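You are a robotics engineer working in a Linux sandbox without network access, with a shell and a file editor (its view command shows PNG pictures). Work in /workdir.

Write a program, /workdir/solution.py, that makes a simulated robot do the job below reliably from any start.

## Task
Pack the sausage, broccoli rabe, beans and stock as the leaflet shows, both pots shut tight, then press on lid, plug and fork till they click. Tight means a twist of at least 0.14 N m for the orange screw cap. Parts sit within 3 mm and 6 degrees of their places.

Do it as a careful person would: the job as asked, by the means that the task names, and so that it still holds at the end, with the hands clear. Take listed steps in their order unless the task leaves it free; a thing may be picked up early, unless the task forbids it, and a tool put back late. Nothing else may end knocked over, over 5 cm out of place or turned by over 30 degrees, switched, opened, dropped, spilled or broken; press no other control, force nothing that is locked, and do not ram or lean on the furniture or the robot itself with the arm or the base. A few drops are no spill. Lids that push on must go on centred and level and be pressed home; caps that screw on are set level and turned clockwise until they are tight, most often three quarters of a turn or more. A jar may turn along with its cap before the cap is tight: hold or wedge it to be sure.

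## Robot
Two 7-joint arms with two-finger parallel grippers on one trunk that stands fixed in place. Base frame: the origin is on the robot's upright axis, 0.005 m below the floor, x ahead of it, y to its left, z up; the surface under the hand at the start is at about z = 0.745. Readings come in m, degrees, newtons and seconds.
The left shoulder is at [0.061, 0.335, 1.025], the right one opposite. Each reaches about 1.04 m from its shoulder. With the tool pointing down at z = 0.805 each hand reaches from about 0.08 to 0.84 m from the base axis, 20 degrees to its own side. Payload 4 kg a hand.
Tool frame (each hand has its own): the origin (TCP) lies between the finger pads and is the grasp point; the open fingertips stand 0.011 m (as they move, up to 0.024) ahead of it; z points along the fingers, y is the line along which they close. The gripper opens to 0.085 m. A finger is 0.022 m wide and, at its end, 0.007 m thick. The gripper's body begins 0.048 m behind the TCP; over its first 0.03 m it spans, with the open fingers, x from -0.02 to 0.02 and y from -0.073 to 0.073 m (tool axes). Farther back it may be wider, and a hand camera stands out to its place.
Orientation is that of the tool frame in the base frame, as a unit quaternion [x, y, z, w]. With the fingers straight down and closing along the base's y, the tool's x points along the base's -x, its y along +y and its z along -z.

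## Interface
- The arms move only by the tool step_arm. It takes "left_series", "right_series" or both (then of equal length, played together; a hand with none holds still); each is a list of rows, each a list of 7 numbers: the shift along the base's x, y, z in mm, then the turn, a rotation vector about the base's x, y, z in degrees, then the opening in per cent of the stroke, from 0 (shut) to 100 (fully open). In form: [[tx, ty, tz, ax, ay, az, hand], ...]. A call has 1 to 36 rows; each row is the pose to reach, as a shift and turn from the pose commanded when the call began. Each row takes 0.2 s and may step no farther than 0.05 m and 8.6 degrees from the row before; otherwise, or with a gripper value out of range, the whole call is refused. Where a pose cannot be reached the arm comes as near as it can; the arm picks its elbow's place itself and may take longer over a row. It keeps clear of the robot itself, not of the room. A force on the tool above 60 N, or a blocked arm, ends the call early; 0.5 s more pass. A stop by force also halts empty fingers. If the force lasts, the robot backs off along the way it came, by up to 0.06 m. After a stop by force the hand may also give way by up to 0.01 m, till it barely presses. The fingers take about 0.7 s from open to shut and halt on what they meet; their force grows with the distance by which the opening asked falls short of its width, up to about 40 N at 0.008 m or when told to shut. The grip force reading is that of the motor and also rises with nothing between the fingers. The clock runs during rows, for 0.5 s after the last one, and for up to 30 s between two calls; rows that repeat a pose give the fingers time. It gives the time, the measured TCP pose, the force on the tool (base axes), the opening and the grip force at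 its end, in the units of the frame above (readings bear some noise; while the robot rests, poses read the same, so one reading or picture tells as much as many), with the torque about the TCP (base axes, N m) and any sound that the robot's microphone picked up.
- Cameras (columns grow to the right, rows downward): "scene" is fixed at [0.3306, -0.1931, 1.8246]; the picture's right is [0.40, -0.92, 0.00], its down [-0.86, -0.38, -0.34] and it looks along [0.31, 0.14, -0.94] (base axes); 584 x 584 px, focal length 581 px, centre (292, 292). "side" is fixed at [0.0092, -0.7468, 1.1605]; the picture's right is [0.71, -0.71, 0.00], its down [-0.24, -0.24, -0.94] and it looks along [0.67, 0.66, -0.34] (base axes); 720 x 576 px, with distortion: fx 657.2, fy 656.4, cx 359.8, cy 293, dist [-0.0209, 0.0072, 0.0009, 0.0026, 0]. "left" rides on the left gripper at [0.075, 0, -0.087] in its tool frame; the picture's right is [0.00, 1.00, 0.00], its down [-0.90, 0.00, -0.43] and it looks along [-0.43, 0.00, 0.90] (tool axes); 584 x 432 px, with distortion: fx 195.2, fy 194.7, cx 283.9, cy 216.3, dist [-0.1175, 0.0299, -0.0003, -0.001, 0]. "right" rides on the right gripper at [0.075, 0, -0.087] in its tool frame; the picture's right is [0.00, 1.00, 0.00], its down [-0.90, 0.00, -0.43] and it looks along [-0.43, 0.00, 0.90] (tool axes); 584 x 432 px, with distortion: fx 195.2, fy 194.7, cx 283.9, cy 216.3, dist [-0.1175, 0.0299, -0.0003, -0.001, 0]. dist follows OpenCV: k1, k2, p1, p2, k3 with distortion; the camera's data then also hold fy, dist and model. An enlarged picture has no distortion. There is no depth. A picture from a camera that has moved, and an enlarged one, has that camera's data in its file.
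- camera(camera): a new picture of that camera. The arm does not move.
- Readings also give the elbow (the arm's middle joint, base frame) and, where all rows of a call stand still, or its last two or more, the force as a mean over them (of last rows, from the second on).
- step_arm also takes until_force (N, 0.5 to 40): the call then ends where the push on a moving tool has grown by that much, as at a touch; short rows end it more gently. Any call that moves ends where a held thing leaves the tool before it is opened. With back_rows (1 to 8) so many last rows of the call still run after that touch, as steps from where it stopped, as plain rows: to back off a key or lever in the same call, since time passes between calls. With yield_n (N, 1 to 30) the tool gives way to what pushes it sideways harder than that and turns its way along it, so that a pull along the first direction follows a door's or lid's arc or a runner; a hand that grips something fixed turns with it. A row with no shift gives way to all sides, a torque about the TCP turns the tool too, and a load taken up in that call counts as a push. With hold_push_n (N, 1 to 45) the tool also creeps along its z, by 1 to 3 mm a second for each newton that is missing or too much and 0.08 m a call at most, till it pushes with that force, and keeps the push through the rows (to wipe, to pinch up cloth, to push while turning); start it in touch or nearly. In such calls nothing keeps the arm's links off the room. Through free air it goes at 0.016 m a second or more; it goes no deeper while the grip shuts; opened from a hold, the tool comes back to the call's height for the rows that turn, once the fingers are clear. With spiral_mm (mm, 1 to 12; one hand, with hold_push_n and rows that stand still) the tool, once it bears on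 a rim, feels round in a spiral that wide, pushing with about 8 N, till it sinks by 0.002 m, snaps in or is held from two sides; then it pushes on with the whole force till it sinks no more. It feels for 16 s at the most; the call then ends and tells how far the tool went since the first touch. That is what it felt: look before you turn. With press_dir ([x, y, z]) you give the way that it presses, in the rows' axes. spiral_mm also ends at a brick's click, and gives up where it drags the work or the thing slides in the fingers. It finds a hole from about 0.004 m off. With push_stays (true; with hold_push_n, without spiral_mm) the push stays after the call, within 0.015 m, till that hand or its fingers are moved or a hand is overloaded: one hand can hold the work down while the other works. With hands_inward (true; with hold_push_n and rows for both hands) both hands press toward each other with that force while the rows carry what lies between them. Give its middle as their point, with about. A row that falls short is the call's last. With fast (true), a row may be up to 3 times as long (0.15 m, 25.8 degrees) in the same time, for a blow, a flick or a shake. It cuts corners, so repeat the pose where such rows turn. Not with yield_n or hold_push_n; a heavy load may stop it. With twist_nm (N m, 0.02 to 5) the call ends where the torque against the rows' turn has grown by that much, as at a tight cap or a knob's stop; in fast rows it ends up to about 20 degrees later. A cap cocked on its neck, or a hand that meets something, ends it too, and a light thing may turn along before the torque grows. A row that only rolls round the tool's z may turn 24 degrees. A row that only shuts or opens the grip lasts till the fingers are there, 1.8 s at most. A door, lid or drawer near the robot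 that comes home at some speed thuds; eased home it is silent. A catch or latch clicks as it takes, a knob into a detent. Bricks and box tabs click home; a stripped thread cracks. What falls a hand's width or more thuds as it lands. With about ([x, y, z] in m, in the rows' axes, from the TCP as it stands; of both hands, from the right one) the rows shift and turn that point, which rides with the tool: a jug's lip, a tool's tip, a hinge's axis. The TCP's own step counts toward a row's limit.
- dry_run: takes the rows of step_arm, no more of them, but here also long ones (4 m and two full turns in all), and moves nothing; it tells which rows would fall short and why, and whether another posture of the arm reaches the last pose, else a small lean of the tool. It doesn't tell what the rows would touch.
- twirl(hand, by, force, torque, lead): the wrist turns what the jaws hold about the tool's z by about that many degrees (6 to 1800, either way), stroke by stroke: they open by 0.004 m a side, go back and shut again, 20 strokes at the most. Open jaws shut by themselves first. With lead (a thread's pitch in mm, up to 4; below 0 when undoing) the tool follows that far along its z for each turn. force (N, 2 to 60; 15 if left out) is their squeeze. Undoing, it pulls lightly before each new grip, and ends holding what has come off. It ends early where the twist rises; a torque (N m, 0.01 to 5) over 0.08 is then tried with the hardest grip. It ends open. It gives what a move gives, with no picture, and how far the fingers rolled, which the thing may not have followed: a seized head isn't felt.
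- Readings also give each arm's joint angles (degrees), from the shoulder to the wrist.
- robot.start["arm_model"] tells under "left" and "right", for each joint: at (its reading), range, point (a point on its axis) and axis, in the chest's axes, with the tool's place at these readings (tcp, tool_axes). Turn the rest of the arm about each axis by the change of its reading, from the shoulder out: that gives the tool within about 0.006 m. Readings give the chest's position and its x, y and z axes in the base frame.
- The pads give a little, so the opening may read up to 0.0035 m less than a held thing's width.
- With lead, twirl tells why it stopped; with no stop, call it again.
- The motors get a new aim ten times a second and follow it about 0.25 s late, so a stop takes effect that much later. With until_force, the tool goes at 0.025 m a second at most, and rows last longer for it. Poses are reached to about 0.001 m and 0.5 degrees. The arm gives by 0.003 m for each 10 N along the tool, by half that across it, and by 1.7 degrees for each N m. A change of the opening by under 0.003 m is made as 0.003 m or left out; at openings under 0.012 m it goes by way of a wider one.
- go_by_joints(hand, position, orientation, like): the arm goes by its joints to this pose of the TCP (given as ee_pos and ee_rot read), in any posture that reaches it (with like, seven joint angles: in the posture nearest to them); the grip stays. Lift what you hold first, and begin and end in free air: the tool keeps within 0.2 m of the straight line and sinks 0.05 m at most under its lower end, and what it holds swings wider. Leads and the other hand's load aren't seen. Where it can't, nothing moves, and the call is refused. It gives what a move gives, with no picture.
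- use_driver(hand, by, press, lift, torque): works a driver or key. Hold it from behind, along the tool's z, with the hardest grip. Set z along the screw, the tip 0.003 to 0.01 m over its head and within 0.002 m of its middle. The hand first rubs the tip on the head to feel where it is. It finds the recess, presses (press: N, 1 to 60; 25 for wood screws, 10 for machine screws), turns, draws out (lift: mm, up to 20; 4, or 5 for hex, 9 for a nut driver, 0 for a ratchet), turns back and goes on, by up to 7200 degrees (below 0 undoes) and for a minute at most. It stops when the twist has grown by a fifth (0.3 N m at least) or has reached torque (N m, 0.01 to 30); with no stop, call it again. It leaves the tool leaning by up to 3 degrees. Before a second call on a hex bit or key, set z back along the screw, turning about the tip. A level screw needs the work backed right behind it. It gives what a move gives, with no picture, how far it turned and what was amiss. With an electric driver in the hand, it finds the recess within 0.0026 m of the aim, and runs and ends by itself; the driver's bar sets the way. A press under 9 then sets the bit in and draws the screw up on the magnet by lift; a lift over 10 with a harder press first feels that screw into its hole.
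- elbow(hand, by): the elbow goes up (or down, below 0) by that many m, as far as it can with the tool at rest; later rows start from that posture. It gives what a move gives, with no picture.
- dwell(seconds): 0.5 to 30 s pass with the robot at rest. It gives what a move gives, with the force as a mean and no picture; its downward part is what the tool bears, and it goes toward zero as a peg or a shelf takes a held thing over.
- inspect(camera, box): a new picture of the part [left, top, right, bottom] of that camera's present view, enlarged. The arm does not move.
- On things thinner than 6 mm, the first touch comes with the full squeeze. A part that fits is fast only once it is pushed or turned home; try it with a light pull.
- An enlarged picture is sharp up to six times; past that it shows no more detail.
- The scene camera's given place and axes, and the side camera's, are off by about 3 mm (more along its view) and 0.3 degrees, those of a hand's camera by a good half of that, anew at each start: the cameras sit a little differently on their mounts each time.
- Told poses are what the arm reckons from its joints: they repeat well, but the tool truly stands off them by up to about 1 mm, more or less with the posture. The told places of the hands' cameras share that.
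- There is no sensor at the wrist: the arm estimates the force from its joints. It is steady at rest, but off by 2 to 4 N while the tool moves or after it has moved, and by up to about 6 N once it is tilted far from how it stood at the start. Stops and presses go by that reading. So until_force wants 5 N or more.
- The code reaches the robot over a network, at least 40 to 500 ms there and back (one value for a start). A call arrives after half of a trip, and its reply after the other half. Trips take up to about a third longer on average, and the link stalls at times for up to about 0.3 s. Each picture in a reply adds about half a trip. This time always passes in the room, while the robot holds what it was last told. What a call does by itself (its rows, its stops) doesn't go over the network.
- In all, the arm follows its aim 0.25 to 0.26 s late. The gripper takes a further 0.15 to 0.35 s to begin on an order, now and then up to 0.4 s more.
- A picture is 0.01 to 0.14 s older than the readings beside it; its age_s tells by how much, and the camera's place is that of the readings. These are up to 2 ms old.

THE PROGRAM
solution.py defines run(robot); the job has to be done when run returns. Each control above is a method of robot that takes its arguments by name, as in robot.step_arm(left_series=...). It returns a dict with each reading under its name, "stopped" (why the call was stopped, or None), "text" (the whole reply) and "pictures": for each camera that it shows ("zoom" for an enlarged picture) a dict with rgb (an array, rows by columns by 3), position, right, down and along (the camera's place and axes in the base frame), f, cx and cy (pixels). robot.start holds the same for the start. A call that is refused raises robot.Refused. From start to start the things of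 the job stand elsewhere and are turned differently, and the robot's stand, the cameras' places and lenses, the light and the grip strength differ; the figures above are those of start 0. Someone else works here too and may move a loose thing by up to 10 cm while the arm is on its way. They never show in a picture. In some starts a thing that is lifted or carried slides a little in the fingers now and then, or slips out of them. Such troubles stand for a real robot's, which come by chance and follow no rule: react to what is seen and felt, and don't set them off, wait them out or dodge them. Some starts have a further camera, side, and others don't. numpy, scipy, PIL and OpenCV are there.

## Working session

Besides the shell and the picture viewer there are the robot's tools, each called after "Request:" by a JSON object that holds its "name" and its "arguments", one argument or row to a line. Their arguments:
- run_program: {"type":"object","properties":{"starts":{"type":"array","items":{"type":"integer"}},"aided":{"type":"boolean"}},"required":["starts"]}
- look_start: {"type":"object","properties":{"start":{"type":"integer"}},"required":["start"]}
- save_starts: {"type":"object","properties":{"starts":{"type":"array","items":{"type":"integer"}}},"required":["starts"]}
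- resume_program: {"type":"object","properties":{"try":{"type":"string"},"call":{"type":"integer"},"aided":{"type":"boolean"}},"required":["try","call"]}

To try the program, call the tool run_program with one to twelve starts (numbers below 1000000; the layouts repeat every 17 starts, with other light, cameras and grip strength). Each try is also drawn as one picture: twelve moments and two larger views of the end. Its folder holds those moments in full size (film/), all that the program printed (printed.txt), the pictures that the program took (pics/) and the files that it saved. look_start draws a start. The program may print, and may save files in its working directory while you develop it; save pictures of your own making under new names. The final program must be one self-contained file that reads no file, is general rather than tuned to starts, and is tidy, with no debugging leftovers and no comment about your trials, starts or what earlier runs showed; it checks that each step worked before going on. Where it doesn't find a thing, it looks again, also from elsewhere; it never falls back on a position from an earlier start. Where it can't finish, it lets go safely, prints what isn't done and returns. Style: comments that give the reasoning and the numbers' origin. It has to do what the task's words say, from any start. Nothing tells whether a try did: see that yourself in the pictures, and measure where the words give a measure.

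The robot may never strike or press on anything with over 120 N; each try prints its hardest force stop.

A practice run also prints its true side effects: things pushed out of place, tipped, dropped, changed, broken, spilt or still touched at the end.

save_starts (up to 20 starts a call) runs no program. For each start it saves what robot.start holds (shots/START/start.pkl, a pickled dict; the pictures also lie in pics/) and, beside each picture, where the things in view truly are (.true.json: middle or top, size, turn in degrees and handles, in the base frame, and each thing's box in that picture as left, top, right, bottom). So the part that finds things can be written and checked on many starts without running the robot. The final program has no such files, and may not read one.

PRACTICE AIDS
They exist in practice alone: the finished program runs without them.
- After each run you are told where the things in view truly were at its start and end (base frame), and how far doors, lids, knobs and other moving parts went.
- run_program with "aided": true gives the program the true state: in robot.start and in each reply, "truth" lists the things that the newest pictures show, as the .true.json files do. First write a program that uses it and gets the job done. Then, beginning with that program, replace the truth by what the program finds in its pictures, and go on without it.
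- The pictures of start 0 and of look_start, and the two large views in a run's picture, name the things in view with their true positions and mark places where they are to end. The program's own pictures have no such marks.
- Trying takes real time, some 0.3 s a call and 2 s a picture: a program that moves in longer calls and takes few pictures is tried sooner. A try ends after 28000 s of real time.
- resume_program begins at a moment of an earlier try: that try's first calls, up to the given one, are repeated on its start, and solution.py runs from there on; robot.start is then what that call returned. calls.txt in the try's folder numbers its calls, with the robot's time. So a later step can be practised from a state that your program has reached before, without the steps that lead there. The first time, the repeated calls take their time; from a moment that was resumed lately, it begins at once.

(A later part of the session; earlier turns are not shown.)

```bash
cd /workdir && cat src/60_bench.py
```

```text
# ------------------------------------------------------------------------- the bench, and plans

@dataclass
class Grip:
    hold: Hold
    pose: np.ndarray        # the tool's, in the part's axes
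    cost: float = 0


@dataclass
class Plan:
    """A grip, and the poses in which the part is taken and left. These are turned so that the
    grip suits them, which makes no odds to a part that is round or alike at both ends."""
    cost: float
    arm: Arm
    grip: Grip
    take: np.ndarray
    leave: np.ndarray
    goal: np.ndarray        # where the part is to end, whichever way round
    then: "Plan" = None     # how the other hand goes on, if it takes the part over


@lru_cache(maxsize=None)
def grips(kind, placing):
    """The ways to hold a kind of part, the best first. The hand leans only about the line along
    which the jaws close, so that the pads stay flat on the part; it then pivots on the pads' lower
    corner. With the camera underneath it can't lean as far."""
    found = []
    for hold, pitch in itertools.product(HOLDS[kind], (0, -10, 10, -20, 20, -30, 30, -45, 45, -60)):
        corner = np.sign(pitch) * PAD_HALF
        hand = (shift(corner * (1 - abs(pitch) / 65), 0, hold.tip) @ turn(y=pitch) @ DOWN
                @ shift(-corner, 0, -tip_ahead(hold.width)))
        if abs(pitch) <= hold.pitch or not placing:
            found += [Grip(hold, shift(along, hold.aside) @ turn(z=hold.angle + end) @ hand,
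                           hold.cost + abs(pitch) / 5 + 2 * ((rank + 1) // 2))
                      for rank, along in enumerate(hold.shifts)
                      for end in range(0, kind.period or 1, 180)]
    return sorted(found, key=lambda grip: grip.cost)


@lru_cache(maxsize=None)
def symmetries(kind, leaving):
    """Costs and turns that leave a part as it was. A sausage may also be rolled a little, and a
    bundle stood on the edge of its foot, from where it falls flat."""
    rolls = [(0, np.eye(4))]
    if kind is SAUSAGE:
        rolls += [(abs(roll) / 4, shift(z=12.5) @ turn(x=roll) @ shift(z=-12.5))
                  for roll in (-7, 7, -14, 14)]
    if kind is BUNDLE and leaving:
        rolls += [(5, shift(z=2.7) @ turn(x=roll)) for roll in (-8, 8)]
    costs, turns = zip(*[(cost, turn(z=angle) @ roll) for cost, roll in rolls
                         for angle in range(0, 360, kind.period or 15)])
    return np.array(costs), np.array(turns)


def nearest(arms, pose):
    return min(arms, key=lambda arm: arm.polar(pose)[1])


class Bench:
    """What is known of the table and the things on it."""

    def __init__(self):
        self.level = 740.0      # the table top, until a hand camera has measured it
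        self.things = []        # all that is not packed, the box too
        self.packed = []        # places that are filled
        self.ghosts = []        # what the scene camera showed and a close look did not
        self.upset = False      # whether anything may have fallen or been moved by now
        self.overview = None    # the last scene picture with the arms out of the way

    def all(self, kind):
        return [thing for thing in self.things if kind in (thing.kind, thing.kind.upright)]

    @property
    def box(self):
        return self.all(BOX)[0]

    @property
    def top(self):
        """What a carried part has to pass over."""
        return self.level + max([RIM] + [place.pose[2, 3] + place.kind.height
                                         for place in self.packed])

    def wanted(self, kind):
        return sum(place.kind is kind and place not in self.packed for place in PLACES)

    def box_sign(self):
        """What shows where the box stands, and its pose on the box."""
        if not self.wanted(LID):
            return LID, shift(z=LID_TOP - 12.7)
        return BOX if self.wanted(DIVIDER) else DIVIDED_BOX, np.eye(4)

    def in_box(self, thing):
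        x, y, _ = apply(inv(self.box.pose), thing.pose[:3, 3])
        return thing.kind is not BOX and abs(x) < 126 and abs(y) < 88

    def move_box(self, pose):
        """Takes in the box's new pose; what lies in it or on it has gone along."""
        change = pose @ inv(self.box.pose)
        for thing in [self.box, *filter(self.in_box, self.things)]:
            thing.pose = change @ thing.pose

    def add(self, thing, eye):
        """Takes in a thing seen from afar. If it stands on something, it is nearer along the line
        of sight than it seemed."""
        if thing.kind in HOLDS and thing.kind not in (LID, DIVIDER):
            ground, sight = self.ground(thing), eye - thing.pose[:3, 3]
            rise = max(np.median(ground), ground.mean()) - self.level
            thing.pose = shift(*sight * rise / sight[2]) @ thing.pose
        thing.odd = self.upset or bool(thing.kind.upright)
        self.things.append(thing)

    def lose(self, thing, how):
        """Forgets where a thing is, and gives the setback to raise."""
        self.things.remove(thing)
        self.ghosts.append(thing)
        return Setback(f"the {thing.kind.name} {how}")

    def haunted(self, thing):
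        """Whether a close look has twice failed to find such a thing at its spot."""
        return sum(ghost.kind is thing.kind and apart(ghost.pose, thing.pose) < 15
                   for ghost in self.ghosts) > 1

    def misfit(self, thing, place):
        """How far a part is from a place, as a share of the task's 3 mm and 6 degrees. A sausage
        may roll 2.3 mm to a rail whatever is done, so that counts for less."""
        off = between(place.pose, inv(self.box.pose) @ thing.pose @ min(
            symmetries(thing.kind, False)[1][:360 // (thing.kind.period or 15)],
            key=lambda spin: -(thing.pose @ spin)[:3, 0] @ (self.box.pose @ place.pose)[:3, 0]))
        off *= [1, 0.7, 1, 0, 1, 1] if thing.kind is SAUSAGE else [1] * 5 + [thing.kind.period > 0]
        return max(norm(off[:2]) / 3, norm(off[3:]) / 6, (off[2] - place.proud) / 3,
                   90 / 6 * bool(thing.kind.upright))

    def others(self, but):
        contents = [Thing(place.kind, self.box.pose @ place.pose) for place in self.packed]
        return [thing for thing in self.things + contents if thing is not but]

    def mask(self, view, but=None):
        """Leaves all that is known out of a picture, but for what is under the box lid: something
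        may lie over that."""
        for thing in self.others(but):
            if thing in self.things or self.wanted(LID):
                view.cover(thing.kind, thing.pose)
        return view

    def clearance(self, points, others):
        """The least distance from the points to the other things, up to 30 mm."""
        least = 30.0
        for thing in others:
            local = apply(inv(thing.pose), points)
            low, high = thing.kind.bounds
            near = local[((local > low - least) & (local < high + least)).all(1)]
            if len(near):
                least = min(least, distance(near, thing.kind.solids).min())
                if least < -1:
                    break
        return least

    def ground(self, thing):
        """The level of what lies under a thing, at points all round it."""
        points = apply(thing.pose, thing.kind.shell * 1.1)
        levels = np.full(len(points), self.level)
        for other in self.others(thing):
            if other.kind in (BOARD, LID, BOX, RACK):
                base = other.kind.solids[0]
                over = distance(apply(inv(other.pose), points) * [1, 1, 0] + [0, 0, 1], [base]) < 0
                levels[over] = np.maximum(levels[over], other.pose[2, 3] + base[2] + base[5])
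        return levels

    def bears(self, thing, kind, pose):
        """Whether a thing could rest so: flat on the table, or else on or against something."""
        shell = apply(pose, kind.shell)
        height, slack = shell[:, 2].min() - self.level, 5 + 4 * kind.rough
        return tilt(pose) < 60 and height > -slack and (
            height < slack and tilt(pose) < 12 or self.clearance(shell, self.others(thing)) < slack)

    def screens(self, kind):
        """What may hide a thing's outline from a hand camera."""
        if kind is DIVIDED_BOX:     # the food
            return [(self.box.pose, [block((-122, 122), (-85, 85), (0, 40))])]
        if kind in (BOX, LID):
            return []
        return [(self.box.pose, WALLS)] + [
            (thing.pose, thing.kind.solids) for thing in self.others(None)
            if thing.kind is RACK or thing.kind is DIVIDER and thing not in self.things]

    def room(self, tool, gap, others):
        """The hand's clearance. The table may come close, as its height is well known."""
        points = apply(tool, hand_points(round(gap)))
        return -99 if points[:, 2].min() < self.level + 0.7 else self.clearance(points, others)

    def stance(self, arm, kind, grip, pose, others, leaving, spare):
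        """(cost, stance) of the best way to have the part at a pose in this grip, or None.
        To take a part the jaws want more room, as its spot is less sure than its place."""
        hold, best = grip.hold, None
        gap = min(hold.free + (0 if leaving else 2), STROKE)
        sweeps = (0, -CAP_START / 2, -CAP_START) if leaving and kind is CAP else (0,)
        others = [other for other in others
                  if apart(other.pose, pose) < 170 + norm(other.kind.bounds[1][:2])]
        if not kind.period and tilt(pose) > 3:      # of a tipped one, start with its y level
            pose = pose @ turn(z=heading(pose[2, :2]))
        if kind is FALLEN[DIVIDER] and abs(pose[2, 1]) < 0.6:
            # Up to that slope, level jaws get it by its edges, at the height of the lower one.
            pose = shift(z=-23 * abs(pose[2, 1])) @ pose @ turn(x=-heading(pose[2, [2, 1]]))
            pose[2, 3] += max(self.level - apply(pose, kind.shell)[:, 2].min(), 0)
        costs, turns = symmetries(kind, leaving)
        if kind.upright and tilt(pose @ kind.rest) < 1:     # it is being stood up
            costs, turns = symmetries(kind.upright, False)
            turns = kind.rest @ turns @ inv(kind.rest)
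        tools = np.array([pose @ turns @ turn(z=sweep) @ grip.pose for sweep in sweeps])
        costs = (costs + np.abs(arm.twist(tools[0])) / 60
                 + np.maximum(norm(arm.wrist(tools[0]), axis=1) - 600, 0) / 60)
        if apart(arm.aim, pose) < 60:       # a hand that is there already should not swing round
            cos = (np.einsum("nij,ij->n", tools[0][:, :3, :3], arm.aim[:3, :3]) - 1) / 2
            costs = costs + np.minimum(np.degrees(np.arccos(np.clip(cos, -1, 1))) / 10, 4)
        for index in sorted(np.flatnonzero(arm.reaches(tools, HOVER, spare).all(0)),
                            key=costs.item):
            for drop in hold.drops if leaving else (0,):
                cost = costs[index] + drop / 2
                if best and cost >= best[0]:
                    break
                room = min(self.room(shift(z=drop) @ tool, gap, others) for tool in tools[:, index])
                cost += max((2 if leaving else 7) - room, 0)
                if room > 0.3 and (not best or cost < best[0]) and self.room(
                        tools[0, index], hold.width, [] if leaving else others) > -0.5:
                    best = cost, shift(z=drop) @ pose @ turns[index]
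        return best

    def plan(self, arms, thing, goal, placing, spare=6.0):
        """The best plan to bring a thing to a pose in one grip, or None."""
        others, best = self.others(thing), None
        for grip, arm in itertools.product(grips(thing.kind, placing), arms):
            if best and grip.cost >= best.cost:
                break
            take = self.stance(arm, thing.kind, grip, thing.pose, others, False, spare)
            leave = take and self.stance(arm, thing.kind, grip, goal, others, True, spare / 2)
            if leave and (not best or grip.cost + take[0] + leave[0] < best.cost):
                best = Plan(grip.cost + take[0] + leave[0], arm, grip, take[1], leave[1], goal)
        return best

    def bare(self, kind, pose):
        """Whether the scene picture shows table, board or a known part all round a thing's foot."""
        view = self.overview
        foot = apply(pose, kind.shell[::4] * (1 + 8 / kind.bounds[1] * [1, 1, 0]))
        tones = view.tones(view.colours(foot[None]))[0]
        return ((np.maximum(WOOD.match(tones) * (foot[:, 2] > self.level + 6), BLUE.match(tones)) > 0.3)
                | view.under(view.covered, view.pixels(foot))).mean() > 0.95

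    def spots(self, thing, kind):
        """(clearance, pose) for the free spots to set a thing down, on the table or the board."""
        if kind is LID:       # too large for those, but it lies well across the open box
            return [(30, self.box.pose @ shift(z=RIM) @ turn(z=angle))
                    for angle in (-45, 45, -90, 90, -135, 135)]
        if kind is DIVIDER:   # it stands nowhere but in its rack
            return [(30, rack.pose @ slot) for rack in self.all(RACK) for slot in IN_RACK
                    if all(apart(rack.pose @ slot, other.pose) > 15
                           for other in self.all(DIVIDER) if other is not thing)]
        others, found = self.others(thing), []
        for x, y, angle in grid(range(250, 800, 25), range(-550, 551, 25),
                                range(0, min(kind.period, 180) or 1, 45)):
            pose = shift(x, y, self.level) @ turn(z=angle + heading(thing.pose[:3, 0]))
            boards = [board for board in self.all(BOARD) if (np.abs(apply(
                inv(board.pose) @ pose, kind.shell)) < BOARD.bounds[1] - 8)[:, :2].all()]
            pose = shift(z=BOARD.height * len(boards)) @ pose
            room = self.bare(kind, pose) and self.clearance(
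                apply(pose, kind.shell), [other for other in others if other not in boards])
            if room > 10:
                found += [(room, pose @ turn(z=end)) for end in range(0, kind.period or 1, 180)]
        return found

    def refuge(self, arm, thing, grip):
        """Where a held thing can be put down: where it was taken, else on the nearest free spot.
        A divider would fall over anywhere but in its rack."""
        spots = sorted((spot for _, spot in self.spots(thing, thing.kind)),
                       key=lambda spot: apart(spot, thing.pose))
        ways = (self.stance(arm, thing.kind, grip, pose, self.others(thing), True, 0)
                for pose in [thing.pose] * (thing.kind is not DIVIDER) + spots[:60])
        return next(filter(None, ways), (0, thing.pose))[1]

    def relay(self, arms, thing, goal):
        """A plan that brings a thing to a free spot from which it can go on to its goal: for
        the other hand to take it, or for a new grip. A fallen part is stood up there, the hand
        leaning one way to take it and the other to leave it; failing that, it is laid down so
        that it can be. The lid may have to be turned round by stages."""
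        def awkward(spot):
            return max(abs(nearest(arms, end).polar(spot[1])[1] - 500)
                       for end in (thing.pose, goal)) - 8 * spot[0]

        def by_way_of(kind, onward):
            spots = [pose for _, pose in sorted(self.spots(thing, kind), key=awkward)]
            plans = []
            for spot in spots[:12] + spots[12::len(spots) // 80 * 2 + 1]:
                then = onward(Thing(kind, spot))
                first = then and self.plan(
                    arms, thing, spot if kind is thing.kind else spot @ inv(thing.kind.rest), False)
                if first:
                    first.cost += then.cost + 6
                    plans.append(first)
                    if len(plans) == 4:
                        break
            return min(plans, key=lambda plan: plan.cost, default=None)

        rest, kind = self.without(thing), thing.kind
        if kind in PASSED:
            return by_way_of(kind, lambda part: rest.plan_hand_over(arms, part, goal))
        plan = by_way_of(kind.upright or kind, lambda part: rest.plan(arms, part, goal, True, 12))
        if not plan and kind.upright:
            return by_way_of(kind, lambda part: rest.plan(arms, part, part.pose @ inv(kind.rest),
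                                                          False, 25))
        if not plan and kind is LID:
            return next(filter(None, (self.plan(arms, thing, spot, False)
                                      for _, spot in self.spots(thing, LID))), None)
        return plan

    def plan_hand_over(self, arms, thing, goal):
        """A plan to hold a fallen part out to the other hand, which brings it to its goal. Each
        hand leans to its side by half the turn that the part needs. They meet in front of the
        box, where the table is under them."""
        def ways(arm, kind, pose, leaving):
            found = ((grip, self.stance(arm, kind, grip, pose, others, leaving, 3))
                     for grip in grips(kind, True))
            return [Plan(grip.cost + way[0], arm, grip, way[1], way[1], goal) for grip, way
                    in itertools.islice(((grip, way) for grip, way in found if way), 6)]

        def room_between(*tools):
            one, other = (apply(tool, hand_points(round(plan.grip.hold.free + 8))[::3])
                          for tool, plan in zip(tools, (first, then)))
            return KDTree(one).query(other, distance_upper_bound=20)[0].min()

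        part, others, plans = thing.kind.upright, self.others(thing), []
        x, y = self.box.pose[:2, 3]
        for giver, taker in (arms, arms[::-1]):
            firsts = ways(giver, thing.kind, thing.pose, False)
            for first, then, end in itertools.product(
                    firsts, firsts and ways(taker, part, goal, True), (0, 180)):
                askew = inv(first.take) @ thing.pose        # how it leans between the jaws
                slope = lean(askew[:3, 2])
                offer = (shift(min(x - 170, 520), np.clip(y, -120, 120), self.level + 150)
                         @ turn(x=-tilt(thing.kind.rest) / 2 * giver.outward) @ turn(z=end)
                         @ turn(*-slope / 2))
                held = offer @ shift(*askew[:3, 3]) @ turn(*slope) @ thing.kind.rest
                tool = offer @ first.grip.pose
                if held[2, 2] < -0.1:       # on its side it looks alike either way up
                    held = held @ shift(z=part.height) @ turn(x=180)
                for spin in range(0, 360, part.period or 90) if tool[0, 0] > 0 else ():
                    take = held @ turn(z=spin)
                    if giver.reaches(tool) and taker.reaches(take @ then.grip.pose, 0, 15):
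                        room = min(room_between(tool, take @ then.grip.pose), 20)
                        cost = (first.cost + then.cost + 20 - room
                                + abs(taker.twist(take @ then.grip.pose)) / 30)
                        if room > 4:
                            plans.append(replace(first, cost=cost, leave=offer,
                                                 then=replace(then, take=take)))
        return min(plans, key=lambda plan: plan.cost, default=None)

    def way_out(self, arms, thing, arm, tool):
        """The shortest shift along its ground, with the tool on top of it, after which a thing
        that is hemmed in can be taken; else the one that gives it most room. What may roll goes
        lengthwise only. The rack is light enough to be pushed ahead a little, if it has to be."""
        def after(way):
            return [Thing(RACK, shift(*way * pushed) @ other.pose) if other.kind is RACK else other
                    for other in self.others(thing)]

        kind, shell = thing.kind, apply(shift(z=2) @ thing.pose, thing.kind.shell)
        rolls = kind is SAUSAGE or kind.period and kind.upright and not kind.upright.period
        tight, ways = min(self.clearance(shell, self.others(thing)), 1) - 1.5, []
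        for (far, pushed), side in itertools.product(
                ((15, 0), (30, 0), (50, 0), (15, 1), (30, 1), (STRAY, 1), (75, 0), (110, 0)),
                range(0, 360, 180 if rolls else 30)):
            way = apply(turn(z=heading(thing.pose[:3, 0]) + side), [far, 0, 0])
            end = shift(*way * 0.9) @ thing.pose
            flat = shift(z=self.level - end[2, 3]) @ levelled(end)
            if self.clearance(apply(flat, kind.shell), after(way)) > 0:     # it comes off its prop
                end = flat
            if (arm.reaches(shift(*way) @ tool)
                    and (self.in_box(thing) or far <= STRAY or self.bare(kind, end))
                    and not any(pushed and apart(shift(*way) @ rack.pose, rack.home) > STRAY + 4
                                for rack in self.all(RACK))
                    and all(self.clearance(shell + part, after(part)) > tight
                            and self.room(shift(*part) @ tool, 0, after(part)) > -1
                            for part in np.linspace(way, way / 4, 4))):
                if any(self.stance(hand, kind, grip, end, after(way), False, 10)
                       for grip in grips(kind, True) for hand in arms):
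                    return way
                ways.append((self.clearance(shell + way + [0, 0, 20], after(way)) - far / 10, way))
        return max(ways, key=lambda pair: pair[0], default=(0, None))[1]

    def choose(self, arms, places):
        """The next move toward filling one of these places: a thing, a plan, and the place,
        which is None if the thing only goes to a free spot for now. A part that lies astray in
        the box goes first, as it is in the others' way."""
        pairs = [(thing, place) for place in places for thing in self.all(place.kind)]
        moves = []
        for thing, place in [pair for pair in pairs if self.in_box(pair[0])] or pairs:
            goal = self.box.pose @ place.pose
            plan = (self.plan_hand_over(arms, thing, goal) if thing.kind in PASSED else
                    None if thing.kind.upright else self.plan(arms, thing, goal, True))
            cost = plan.cost if plan else 1000
            if self.in_box(thing) or thing.kind is DIVIDER:     # one isn't carried over the other
                cost += apart(thing.pose, goal if self.in_box(thing) else self.box.pose) / 2
            moves.append((cost, thing, plan, place))
        _, thing, plan, place = min(moves, key=lambda move: move[0])
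        # A bundle that leans can't be taken squarely enough, so it first goes on the flat.
        if plan and thing.kind is BUNDLE and tilt(thing.pose) > 0.5:
            plan.cost += 100
        if not plan or plan.cost > (100 if plan.then or self.in_box(thing) else 12):
            relay = self.relay(arms, thing, self.box.pose @ place.pose)
            if relay and (not plan or relay.cost < plan.cost):
                return thing, relay, None
        return thing, plan, place

    def plan_slide(self, arms, goal):
        """A plan to slide the box to a pose; its contents go along."""
        kind, on_box = self.box_sign()
        kind = LID if kind is LID else BOX
        take, leave = self.box.pose @ on_box, goal @ on_box
        others = [thing for thing in self.others(self.box) if thing.kind is not kind]
        plans = [Plan(grip.cost + abs(arm.twist(take @ grip.pose)) / 60, arm, grip, take, leave, goal)
                 for grip, arm in itertools.product(grips(kind, True), arms)
                 if arm.reaches(np.array([take, leave]) @ grip.pose, HOVER, 4).all()
                 and self.room(take @ grip.pose, min(grip.hold.free + 8, STROKE), others) > 2]
        return min(plans, key=lambda plan: plan.cost, default=None)

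    def without(self, thing):
        bench = copy.copy(self)
        bench.things = [other for other in self.things if other is not thing]
        return bench

    def effort(self, arms, box):
        """What the remaining work in and right beside the box would cost, were it to stand there.
        What can't be got at counts 100."""
        def cost_of(part, arms, others, leaving):
            return next((grip.cost + way[0] for grip in grips(part.kind, True)
                         for arm in arms if (way := self.stance(
                             arm, part.kind, grip, part.pose, others, leaving, 5))), 100)

        others = self.all(LEAFLET) + [Thing(BOX, box)]
        total = sum(cost_of(part, arms, others + self.all(BOARD), False)
                    for part in self.all(DIVIDER) + self.all(SAUSAGE) + self.all(FORK)
                    if not self.in_box(part)
                    and self.clearance(apply(part.pose, part.kind.shell), others) < 25)
        for place in PLACES:
            part = Thing(place.kind, box @ place.pose)
            if place not in self.packed:
                total += cost_of(part, arms, others, True)
            others.append(part)
        return total

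    def handier(self, arms):
        """A pose nearer the robot to which the box can slide so that more of its places come
        within reach, or None. Short slides are preferred: they need not be undone."""
        box = self.box
        best = (self.effort(arms, box.pose) - 50, None)
        if best[0] < 50:
            return None
        others = [thing for thing in self.things if thing is not box]
        for far, side, angle in grid((25, 42, 70, 100), (0, -30, 30, -60, 60, -135, 135, 180),
                                     (0, -10, 10, -22, 22)):
            way = np.r_[apply(turn(z=heading(-box.pose[:2, 3]) + side), [far, 0, 0]), 0, 0, angle]
            if all(self.clearance(apply(moved(box.pose, way * share), BOX.shell), others) > 7 * share
                   for share in (1, 0.65, 0.3)) and self.plan_slide(arms, moved(box.pose, way)):
                pose = moved(box.pose, way)
                cost = self.effort(arms, pose) + abs(angle) / 3 + 25 * (far > STRAY)
                best = min(best, (cost, pose), key=lambda pair: pair[0])
        return best[1]
```

```bash
cd /workdir && sed -n 1,370p src/70_job.py
```

```text
# ------------------------------------------------------------------------------------- the job

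class Job:
    def __init__(self, robot):
        self.robot = robot
        self.arms = [Arm(robot, side) for side in ("left", "right")]
        self.eyes = {arm: Camera(robot, arm.side, arm) for arm in self.arms}
        self.scene = Camera(robot, "scene")
        self.bench = Bench()
        self.calibrated = []
        self.load = None            # (arm, thing) while a thing is held
        self.in_hand = None         # that thing's pose in the tool's axes
        self.flaws = {}             # for each place, whether its part had to be left off it

    # ---- moving about

    def travel(self, arm, goal):
        """Brings the hand to the goal, over all things and round the leaflet."""
        points = hand_points(round(arm.opening))[::3]
        if self.load and self.load[0] is arm:
            points = np.vstack([points, apply(self.in_hand, self.load[1].kind.shell)])
        below = max(pose[2, 3] - apply(pose, points)[:, 2].min() for pose in (arm.aim, goal))
        leaflets = self.bench.all(LEAFLET)
        for inward in (0, 60, 120, 200):
            poses = arm.route(goal, self.bench.top + 12 + below, inward)
            rooms = [self.bench.clearance(apply(pose, points), leaflets) for pose in poses]
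            if min(rooms) >= min(15, rooms[0] - 2, rooms[-1] - 2):
                break
        if not arm.follow(poses) and arm.reading["stopped"]:
            raise Setback(f"the {arm.side} arm was stopped: {arm.reading['stopped']}")
        arm.raise_elbow()
        if norm(between(arm.aim, goal)) > 1 and not arm.line(goal):
            raise Setback(f"the {arm.side} arm falls short")

    def park(self, arms):
        for arm in arms:
            if norm(between(arm.aim, arm.home)) > 20:
                self.travel(arm, arm.home)
                arm.unwind()

    def go(self, arm, goal):
        self.park([other for other in self.arms if other is not arm])
        way = between(arm.aim, goal)
        if norm(way[:2]) > 15 or norm(way[3:]) > 12:
            self.travel(arm, goal)
        elif norm(way) > 0.2:
            arm.line(goal)

    def stand_over(self, arm, point, height, back=0.0, aside=0.0):
        """Has the hand's camera, which is pitched by 25 degrees, look down on a point."""
        azimuth, radius = arm.polar(shift(*point))[:2]
        poses = [arm.from_polar(azimuth + np.degrees(aside / radius), radius - back,
                                point[2] + height, 0, pitch, 0) for pitch in (-25, -10, 10, -40, -50)]
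        self.go(arm, next((pose for pose in poses if arm.reaches(pose)),
                          arm.within_reach(poses[-1 if radius > 500 else 2])))

    def look_down(self, arm, point, height):
        self.stand_over(arm, point, height)
        return self.eyes[arm].look(rings((1.5 * height, point[2]), at=point))

    # ---- seeing

    def look_at(self, arm, kind, pose, margin=8):
        view = self.eyes[arm].look(apply(pose, kind.points), margin)
        view.screens = self.bench.screens(kind)
        return view

    def calibrate(self, arm):
        """Finds how a hand camera truly sits, which is some mm off the told place: its shift
        from the finger pads, seen against the box's pale floor, its tilt from the level rim."""
        if arm in self.calibrated:
            return
        camera, box = self.eyes[arm], self.bench.box
        arm.jaws(60)
        wide = self.look_down(arm, box.pose[:3, 3], 125)
        camera.balance(wide)
        tool = camera.stood
        pads = Kind("pads", [Edge(DARK, [
            apply(shift(z=tip_ahead(arm.gap) - 15.2) @ turn(x=90),
                  slab(PAD_HALF, 15, 3.5, side * arm.gap / 2, side * (arm.gap / 2 + PAD_THICK)))
            for side in (-1, 1)])], [])
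        close = camera.look(apply(tool, pads.points), 8)
        close.covered[:] = 0
        pose = box.pose
        for _ in range(3):
            seen, pad_support = fit([close], pads, tool, (5, 5, 5, 0.01, 0.01, 0.2))
            wide.place(tool @ inv(seen) @ wide.pose)
            pose, support = hunt(wide, BOX, levelled(pose), (15, 15, 15, 0.3, 0.3, 5))
            wide.place(moved(tool, np.r_[0, 0, 0, -lean(pose[:3, 2])]) @ inv(tool) @ wide.pose)
            close.place(wide.pose)
        if support < CLEAR or pad_support < SURE:
            raise self.bench.lose(box, "does not show clearly")
        camera.error = inv(tool) @ wide.pose @ inv(camera.mount)
        box.pose = facing(wide, BOX, levelled(pose), FLAT, 4)[0]
        self.calibrated.append(arm)
        self.bench.level += (box.pose[2, 3] - self.bench.level) / len(self.calibrated)

    def overlook(self):
        """The scene picture with the arms out of the way."""
        self.park(self.arms)
        view = self.scene.look()
        self.scene.balance(view)
        view.keep_to_table(self.bench.level)
        return view

    def enlarge(self, kind, pose):
        return self.scene.look(apply(pose, kind.points), 25)

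    def survey(self):
        """Finds all that is not packed yet in the scene picture. What is found is masked out,
        so the plainest things come first. The box's walls hide what lies in it."""
        bench = self.bench
        view = bench.overview = self.overlook()
        self.find_box(view, self.enlarge)
        bench.things = [thing for thing in bench.things
                        if thing.kind in (BOX, RACK, LEAFLET) or bench.in_box(thing)
                        or thing.examined and not thing.odd
                        or likeness(view, thing.kind, thing.pose) > 0.3]
        bench.mask(view)
        for kind in (LEAFLET, LID, DIVIDER, BOARD, POT_LID, CAP, PLUG, BUNDLE, SAUSAGE, STOCK,
                     BEANS, FORK, RING):
            count = (bench.wanted(kind) if kind in HOLDS else 1) - len(bench.all(kind))
            for thing in self.spot(view, kind, count) if count > 0 else []:
                bench.add(thing, view.eye)
                view.cover(thing.kind, thing.pose)

    def spot(self, view, kind, count):
        """So many things of a kind, as the scene picture shows them."""
        def closer(kind, pose):
            return bench.mask(self.enlarge(kind, pose))

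        bench = self.bench
        middle = np.array([600, 0, bench.level])
        if kind is LEAFLET:
            box = bench.box.pose
            behind = box[:3, 1] * np.sign(box[0, 1])
            return seek(view, [kind], box[:3, 3] + 170 * behind, 200,
                        angles=list(heading(behind) + np.arange(-48, 49, 6)))
        if kind is DIVIDER and count == 2:
            for rack in seek(view, [FULL_RACK], middle, 750, least=0.45, closer=closer):
                rack.kind, rack.home = RACK, rack.pose
                bench.things = [thing for thing in bench.things if thing.kind is not RACK] + [rack]
                return [Thing(kind, rack.pose @ slot) for slot in IN_RACK]
        spare = sum(ghost.kind in postures(kind) for ghost in bench.ghosts) // 2
        found = seek(view, postures(kind), middle, 750, count + spare, closer=closer)
        return [thing for thing in found if not bench.haunted(thing)][:count]

    def find_box(self, view, closer=None):
        """Seeks the box anew, as far as someone may have moved it; once it is shut, its lid.
        It keeps its sense of which end is which, as the contents hide the marks."""
        box = self.bench.box
        kind, on_box = self.bench.box_sign()
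        for seen in seek(view, [kind], (box.pose @ on_box)[:3, 3], 140, least=0.45, closer=closer):
            pose = seen.pose @ inv(on_box) @ turn(z=180 * (seen.pose[:3, 0] @ box.pose[:3, 0] < 0))
            if norm(between(box.pose, pose) * [1, 1, 0, 0, 0, 2]) > 10:
                self.bench.move_box(pose)
            return True
        return False

    def peek(self, kind, x, y, radius=250):
        """Whether a hand camera finds another thing of this kind round a spot."""
        arm, bench = nearest(self.arms, shift(x, y)), self.bench
        view = self.look_down(arm, (x, y, bench.level), 210)
        if arm not in self.calibrated:
            self.eyes[arm].balance(view)
        view.keep_to_table(bench.level)
        for rise in (0, 50):        # it may have come to lie across the box
            for thing in seek(bench.mask(view), postures(kind), (x, y, bench.level + rise), radius,
                              least=0.4):
                if not bench.haunted(thing):
                    thing.odd = True
                    bench.things.append(thing)
                    return True
        return False

    def sweep(self, kind):
        if not any(self.peek(kind, x, y) for y in (0, -300, 300, -600, 600) for x in (400, 700)):
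            raise Setback(f"the {kind.name} is nowhere to be seen")

    def search(self, kind):
        """Looks for a missing part: first in the box, where it would be in the others' way,
        and all over the table once no other of its kind is left."""
        if not self.peek(kind, *self.bench.box.pose[:2, 3], 190) and not self.bench.all(kind):
            self.survey()
            if not self.bench.all(kind):
                self.sweep(kind)

    def measure_box(self, arm):
        """Measures the box from where the hand is, so that the arm's own error drops out."""
        box = self.bench.box
        kind, on_box = self.bench.box_sign()
        view = self.look_at(arm, kind, box.pose @ on_box)
        if self.load:
            view.cover(self.load[1].kind, self.eyes[arm].stood @ self.in_hand)
        for lid in self.bench.all(LID):     # the rim shows through it, at half the contrast
            if self.bench.in_box(lid) or self.load == (arm, lid):
                kind, view.contrast = BOX, 0.45
        pose, support = hunt(view, kind, box.pose @ on_box, FLAT)
        if support > SURE:
            self.bench.move_box(levelled(pose) @ inv(on_box))
        return support > SURE

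    def settle(self, views, thing, support):
        """Puts a thing that was measured as about flat on known ground exactly so, if the
        pictures bear that out."""
        kind, pose = thing.kind, thing.pose
        foot, sight = apply(pose, kind.shell[kind.shell[:, 2] == 0])[:, 2], views[0].eye - pose[:3, 3]
        grounds = np.unique(self.bench.ground(thing))
        for ground in grounds if kind is not DIVIDER and np.ptp(foot) < 8 / len(views) else ():
            if abs(max(pose[2, 3], grounds[0]) - ground) < 4 + 3 * kind.rough:
                flat = shift(*sight * (ground - pose[2, 3]) / sight[2]) @ levelled(pose)
                flat, borne = fit(views, kind, flat, FLAT, 4)
                if borne > support - 0.1 - kind.rough / 2:
                    thing.pose = flat
                    return True
        return False

    def examine(self, thing):
        """Finds how a thing lies that has fallen or showed poorly. In one picture a raised and
        tipped thing looks much like a flat one, so it is looked at from two sides."""
        arm, bench, was = nearest(self.arms, thing.pose), self.bench, thing.kind
        arm.jaws(STROKE)
        views, found = [], []
        for aside in (-50, 50):
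            self.stand_over(arm, thing.pose[:3, 3], 110 + np.ptp(was.points) / 5, 45, aside)
            view = self.look_at(arm, was, thing.pose, 50)
            views.append(bench.mask(view, thing))
        for kind in postures(was):
            roughs = [levelled(thing.pose)] + [
                rough for rise in (0, 18, 36, RIM) for rough in
                candidates(view, kind, np.r_[thing.pose[:2, 3], bench.level + rise], 55, 1)]
            doubt = np.r_[20, 20, 20, np.maximum(np.multiply(kind.tips, 20), 0.05), 30]
            doubt[3] += 10 * (kind is DIVIDER)
            for rough in roughs:
                for guess in leaning(kind, facing(view, kind, rough, FLAT, 8)[0]):
                    pose, support = fit(views, kind, guess, doubt, 16)
                    if credible(views, kind, pose, support, 0.45) and bench.bears(thing, kind, pose):
                        odds = support + likeness(view, kind, pose) - tilt(pose) / 200
                        found.append((odds - 0.1 * bool(kind.upright), support, kind, pose))
        if not found:
            raise bench.lose(thing, "is not where it was seen")
        _, support, kind, pose = max(found, key=lambda result: result[0])
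        if bench.in_box(thing) and kind is not LID:
            self.measure_box(arm)
        thing.kind, thing.pose, thing.odd, thing.examined = kind, pose, False, True
        for rack in bench.all(RACK):        # it may have been pushed
            if apart(rack.pose, pose) < 120:
                view = bench.mask(self.look_at(arm, RACK, rack.pose, 50))
                seen = seek(view, [RACK], rack.pose[:3, 3], 60, least=0.45)
                rack.pose = seen[0].pose if seen else rack.pose
        if kind in postures(BUNDLE):
            thing.kind, thing.pose = bundle_posture(views, thing)
        if any(thing.kind.tips) or tilt(thing.pose) < 0.5:
            self.settle(views, thing, support)
        if thing.kind in INVERTED and (
                was is INVERTED[FORK] or upside_down(views, thing.kind, thing.pose)):
            thing.kind = INVERTED[thing.kind]

    def measure(self, arm, thing):
        """Measures a loose thing from above it. Gives the picture and the doubt that is left.
        Its size tells its height to some 3 mm; known ground tells it better."""
        kind = thing.kind
        if thing.examined:
            doubt = np.r_[4, 4, 1.2, np.maximum(kind.tips, 0.05), 4]
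        elif kind is DIVIDER:       # its rack or its slots hold it so
            doubt = FLAT
        else:
            doubt = np.r_[12, 12, 15, np.maximum(np.multiply(kind.tips, 8), 0.05), 20]
        view = self.look_at(arm, kind, thing.pose, 14)
        pose, support = fit([view], kind, thing.pose, doubt, 4) if thing.examined else surest(
            facing(view, kind, thing.pose, doubt, span) for span in (8, 16))
        thing.odd = not credible([view], kind, pose, support, 0.4 if thing.examined else 0.7)
        if thing.odd and likeness(view, kind, pose) < 0.1:
            raise self.bench.lose(thing, "is not where it was seen")
        thing.pose = pose
        if not thing.examined:
            thing.odd |= kind is BUNDLE and norm(lean(bundle_axis([view], apply(pose, [0, 0, 14])))) > 11
            if self.settle([view], thing, support):
                doubt = FLAT
        return view, doubt

    def measure_load(self):
        """Measures how the held thing sits in the fingers; it may have slid, most likely
        straight down. The jaws leave it free only along their pads and about the line between
        them. As they vouch that it is there, a faint outline will do."""
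        arm, thing = self.load
        view = self.look_at(arm, thing.kind, arm.pose @ self.in_hand)
        tool = self.eyes[arm].stood
        pivot = 0.05 if thing.kind is BUNDLE else 1.2
        pose, support = fit([view], thing.kind, tool @ self.in_hand, (1, 0.4, 3, 0.3, pivot, 0.7), 8)
        if support < CLEAR:
            wider = fit([view], thing.kind, tool @ self.in_hand, (4, 1, 8, 1, 6 * pivot, 3), 16)
            if wider[1] > support + 0.25:
                pose, support = wider
        if support < 0.3 or not arm.holds():
            raise Setback(f"the {thing.kind.name} does not sit in the fingers")
        self.in_hand = inv(tool) @ pose

    def check(self, arm, thing, place):
        """Measures a part that was left in its place, and the box, which may have been nudged.
        The box lid hides the box."""
        if thing.kind is not LID:
            self.measure_box(arm)
        goal = self.bench.box.pose @ place.pose
        view = self.look_at(arm, thing.kind, goal, 10)
        doubt = (6, 6, 3, 3, 3, 6) if place.push or place.kind is CAP else (6, 6, 0.7, 0.1, 0.1, 6)
        if place.kind is DIVIDER:       # the walls hide its ends, and leave them no play
            doubt = (0.3, *doubt[1:])
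        for doubt, span in ((doubt, 8), ((12, 12, 8, 0.1, 10, 15), 16)):
            thing.pose, support = fit([view], thing.kind, goal, doubt, span)
            if support > SURE:
                return
        if not thing.clicked:
            raise self.bench.lose(thing, "does not show in its place")

    # ---- handling

    def pick(self, thing, plan, replan):
        """Takes the thing. Gives the plan as made anew after a close look, or None if that look
        calls for another move altogether."""
        arm, kind, bench = plan.arm, thing.kind, self.bench
        arm.jaws(plan.grip.hold.width + 24)
        self.go(arm, arm.within_reach(shift(z=HOVER) @ plan.take @ plan.grip.pose))
        first, doubt = self.measure(arm, thing)
        thing.pose[2, 3] = max(thing.pose[2, 3], bench.level)
        plan = not thing.odd and replan()
        if not plan or plan.arm is not arm:
            return None
        tool, stance, hold = plan.take @ plan.grip.pose, inv(thing.pose) @ plan.take, plan.grip.hold
        arm.jaws(max((min(hold.free + more, STROKE) for more in (20, 12, 6, 2)),
                     key=lambda gap: min(bench.room(tool, gap, bench.others(thing)), 2)))
        self.go(arm, shift(z=HOVER) @ tool)
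        thing.odd = True        # should anything go wrong from here on
        if not arm.lower(shift(z=4) @ tool, 0):
            raise Setback(f"something is in the way of the fingers at the {kind.name}")
        # A last look: someone may just have moved it, and two pictures tell its height.
        second = self.look_at(arm, kind, thing.pose)
        if fit([second], kind, thing.pose, doubt, 4)[1] < SURE - 0.15:
            raise bench.lose(thing, "has been moved")
        thing.pose = fit([first, second], kind, thing.pose, doubt, 4)[0]
        thing.pose[2, 3] = max(thing.pose[2, 3], bench.level)
        if hold.feel:       # the fingertips come down as the jaws shut
            arm.jaws(hold.free + 2)
        arm.lower(shift(z=-hold.feel) @ thing.pose @ stance @ plan.grip.pose, 3 + hold.feel)
        if not arm.grip(hold):
            raise Setback(f"the jaws missed the {kind.name}")
        thing.pose, thing.examined = thing.pose @ stance, False
        self.load, self.in_hand = (arm, thing), inv(arm.aim) @ thing.pose
        if not bench.wanted(LID) and not bench.in_box(thing):      # out from under the lid's rim
            lid = [other for other in bench.others(thing) if other.kind is LID]
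            shell = apply(shift(z=RIM - 4) @ thing.pose, kind.shell)
            aside = max([(0, 0, 2), *rings((10, 2), count=8)],
                        key=lambda aside: min(bench.clearance(shell + aside, lid), 6))
            if any(aside[:2]):
                arm.line(shift(*aside) @ arm.aim)
        return plan

    def let_go(self):
        (arm, thing), self.load = self.load, None
        thing.pose, thing.odd = arm.pose @ self.in_hand, False
        arm.jaws(arm.hold.free)
        arm.rise(HOVER)

    def hover(self, leave):
        """Carries the load to above where it is to be left, clear of the box and all in it."""
        arm = self.load[0]
        lift = max(self.bench.top + 12 - leave[2, 3], 45 if self.load[1].kind is LID else 25)
        self.go(arm, arm.within_reach(shift(z=lift) @ leave @ inv(self.in_hand)))

    def set_down(self, leave):
```

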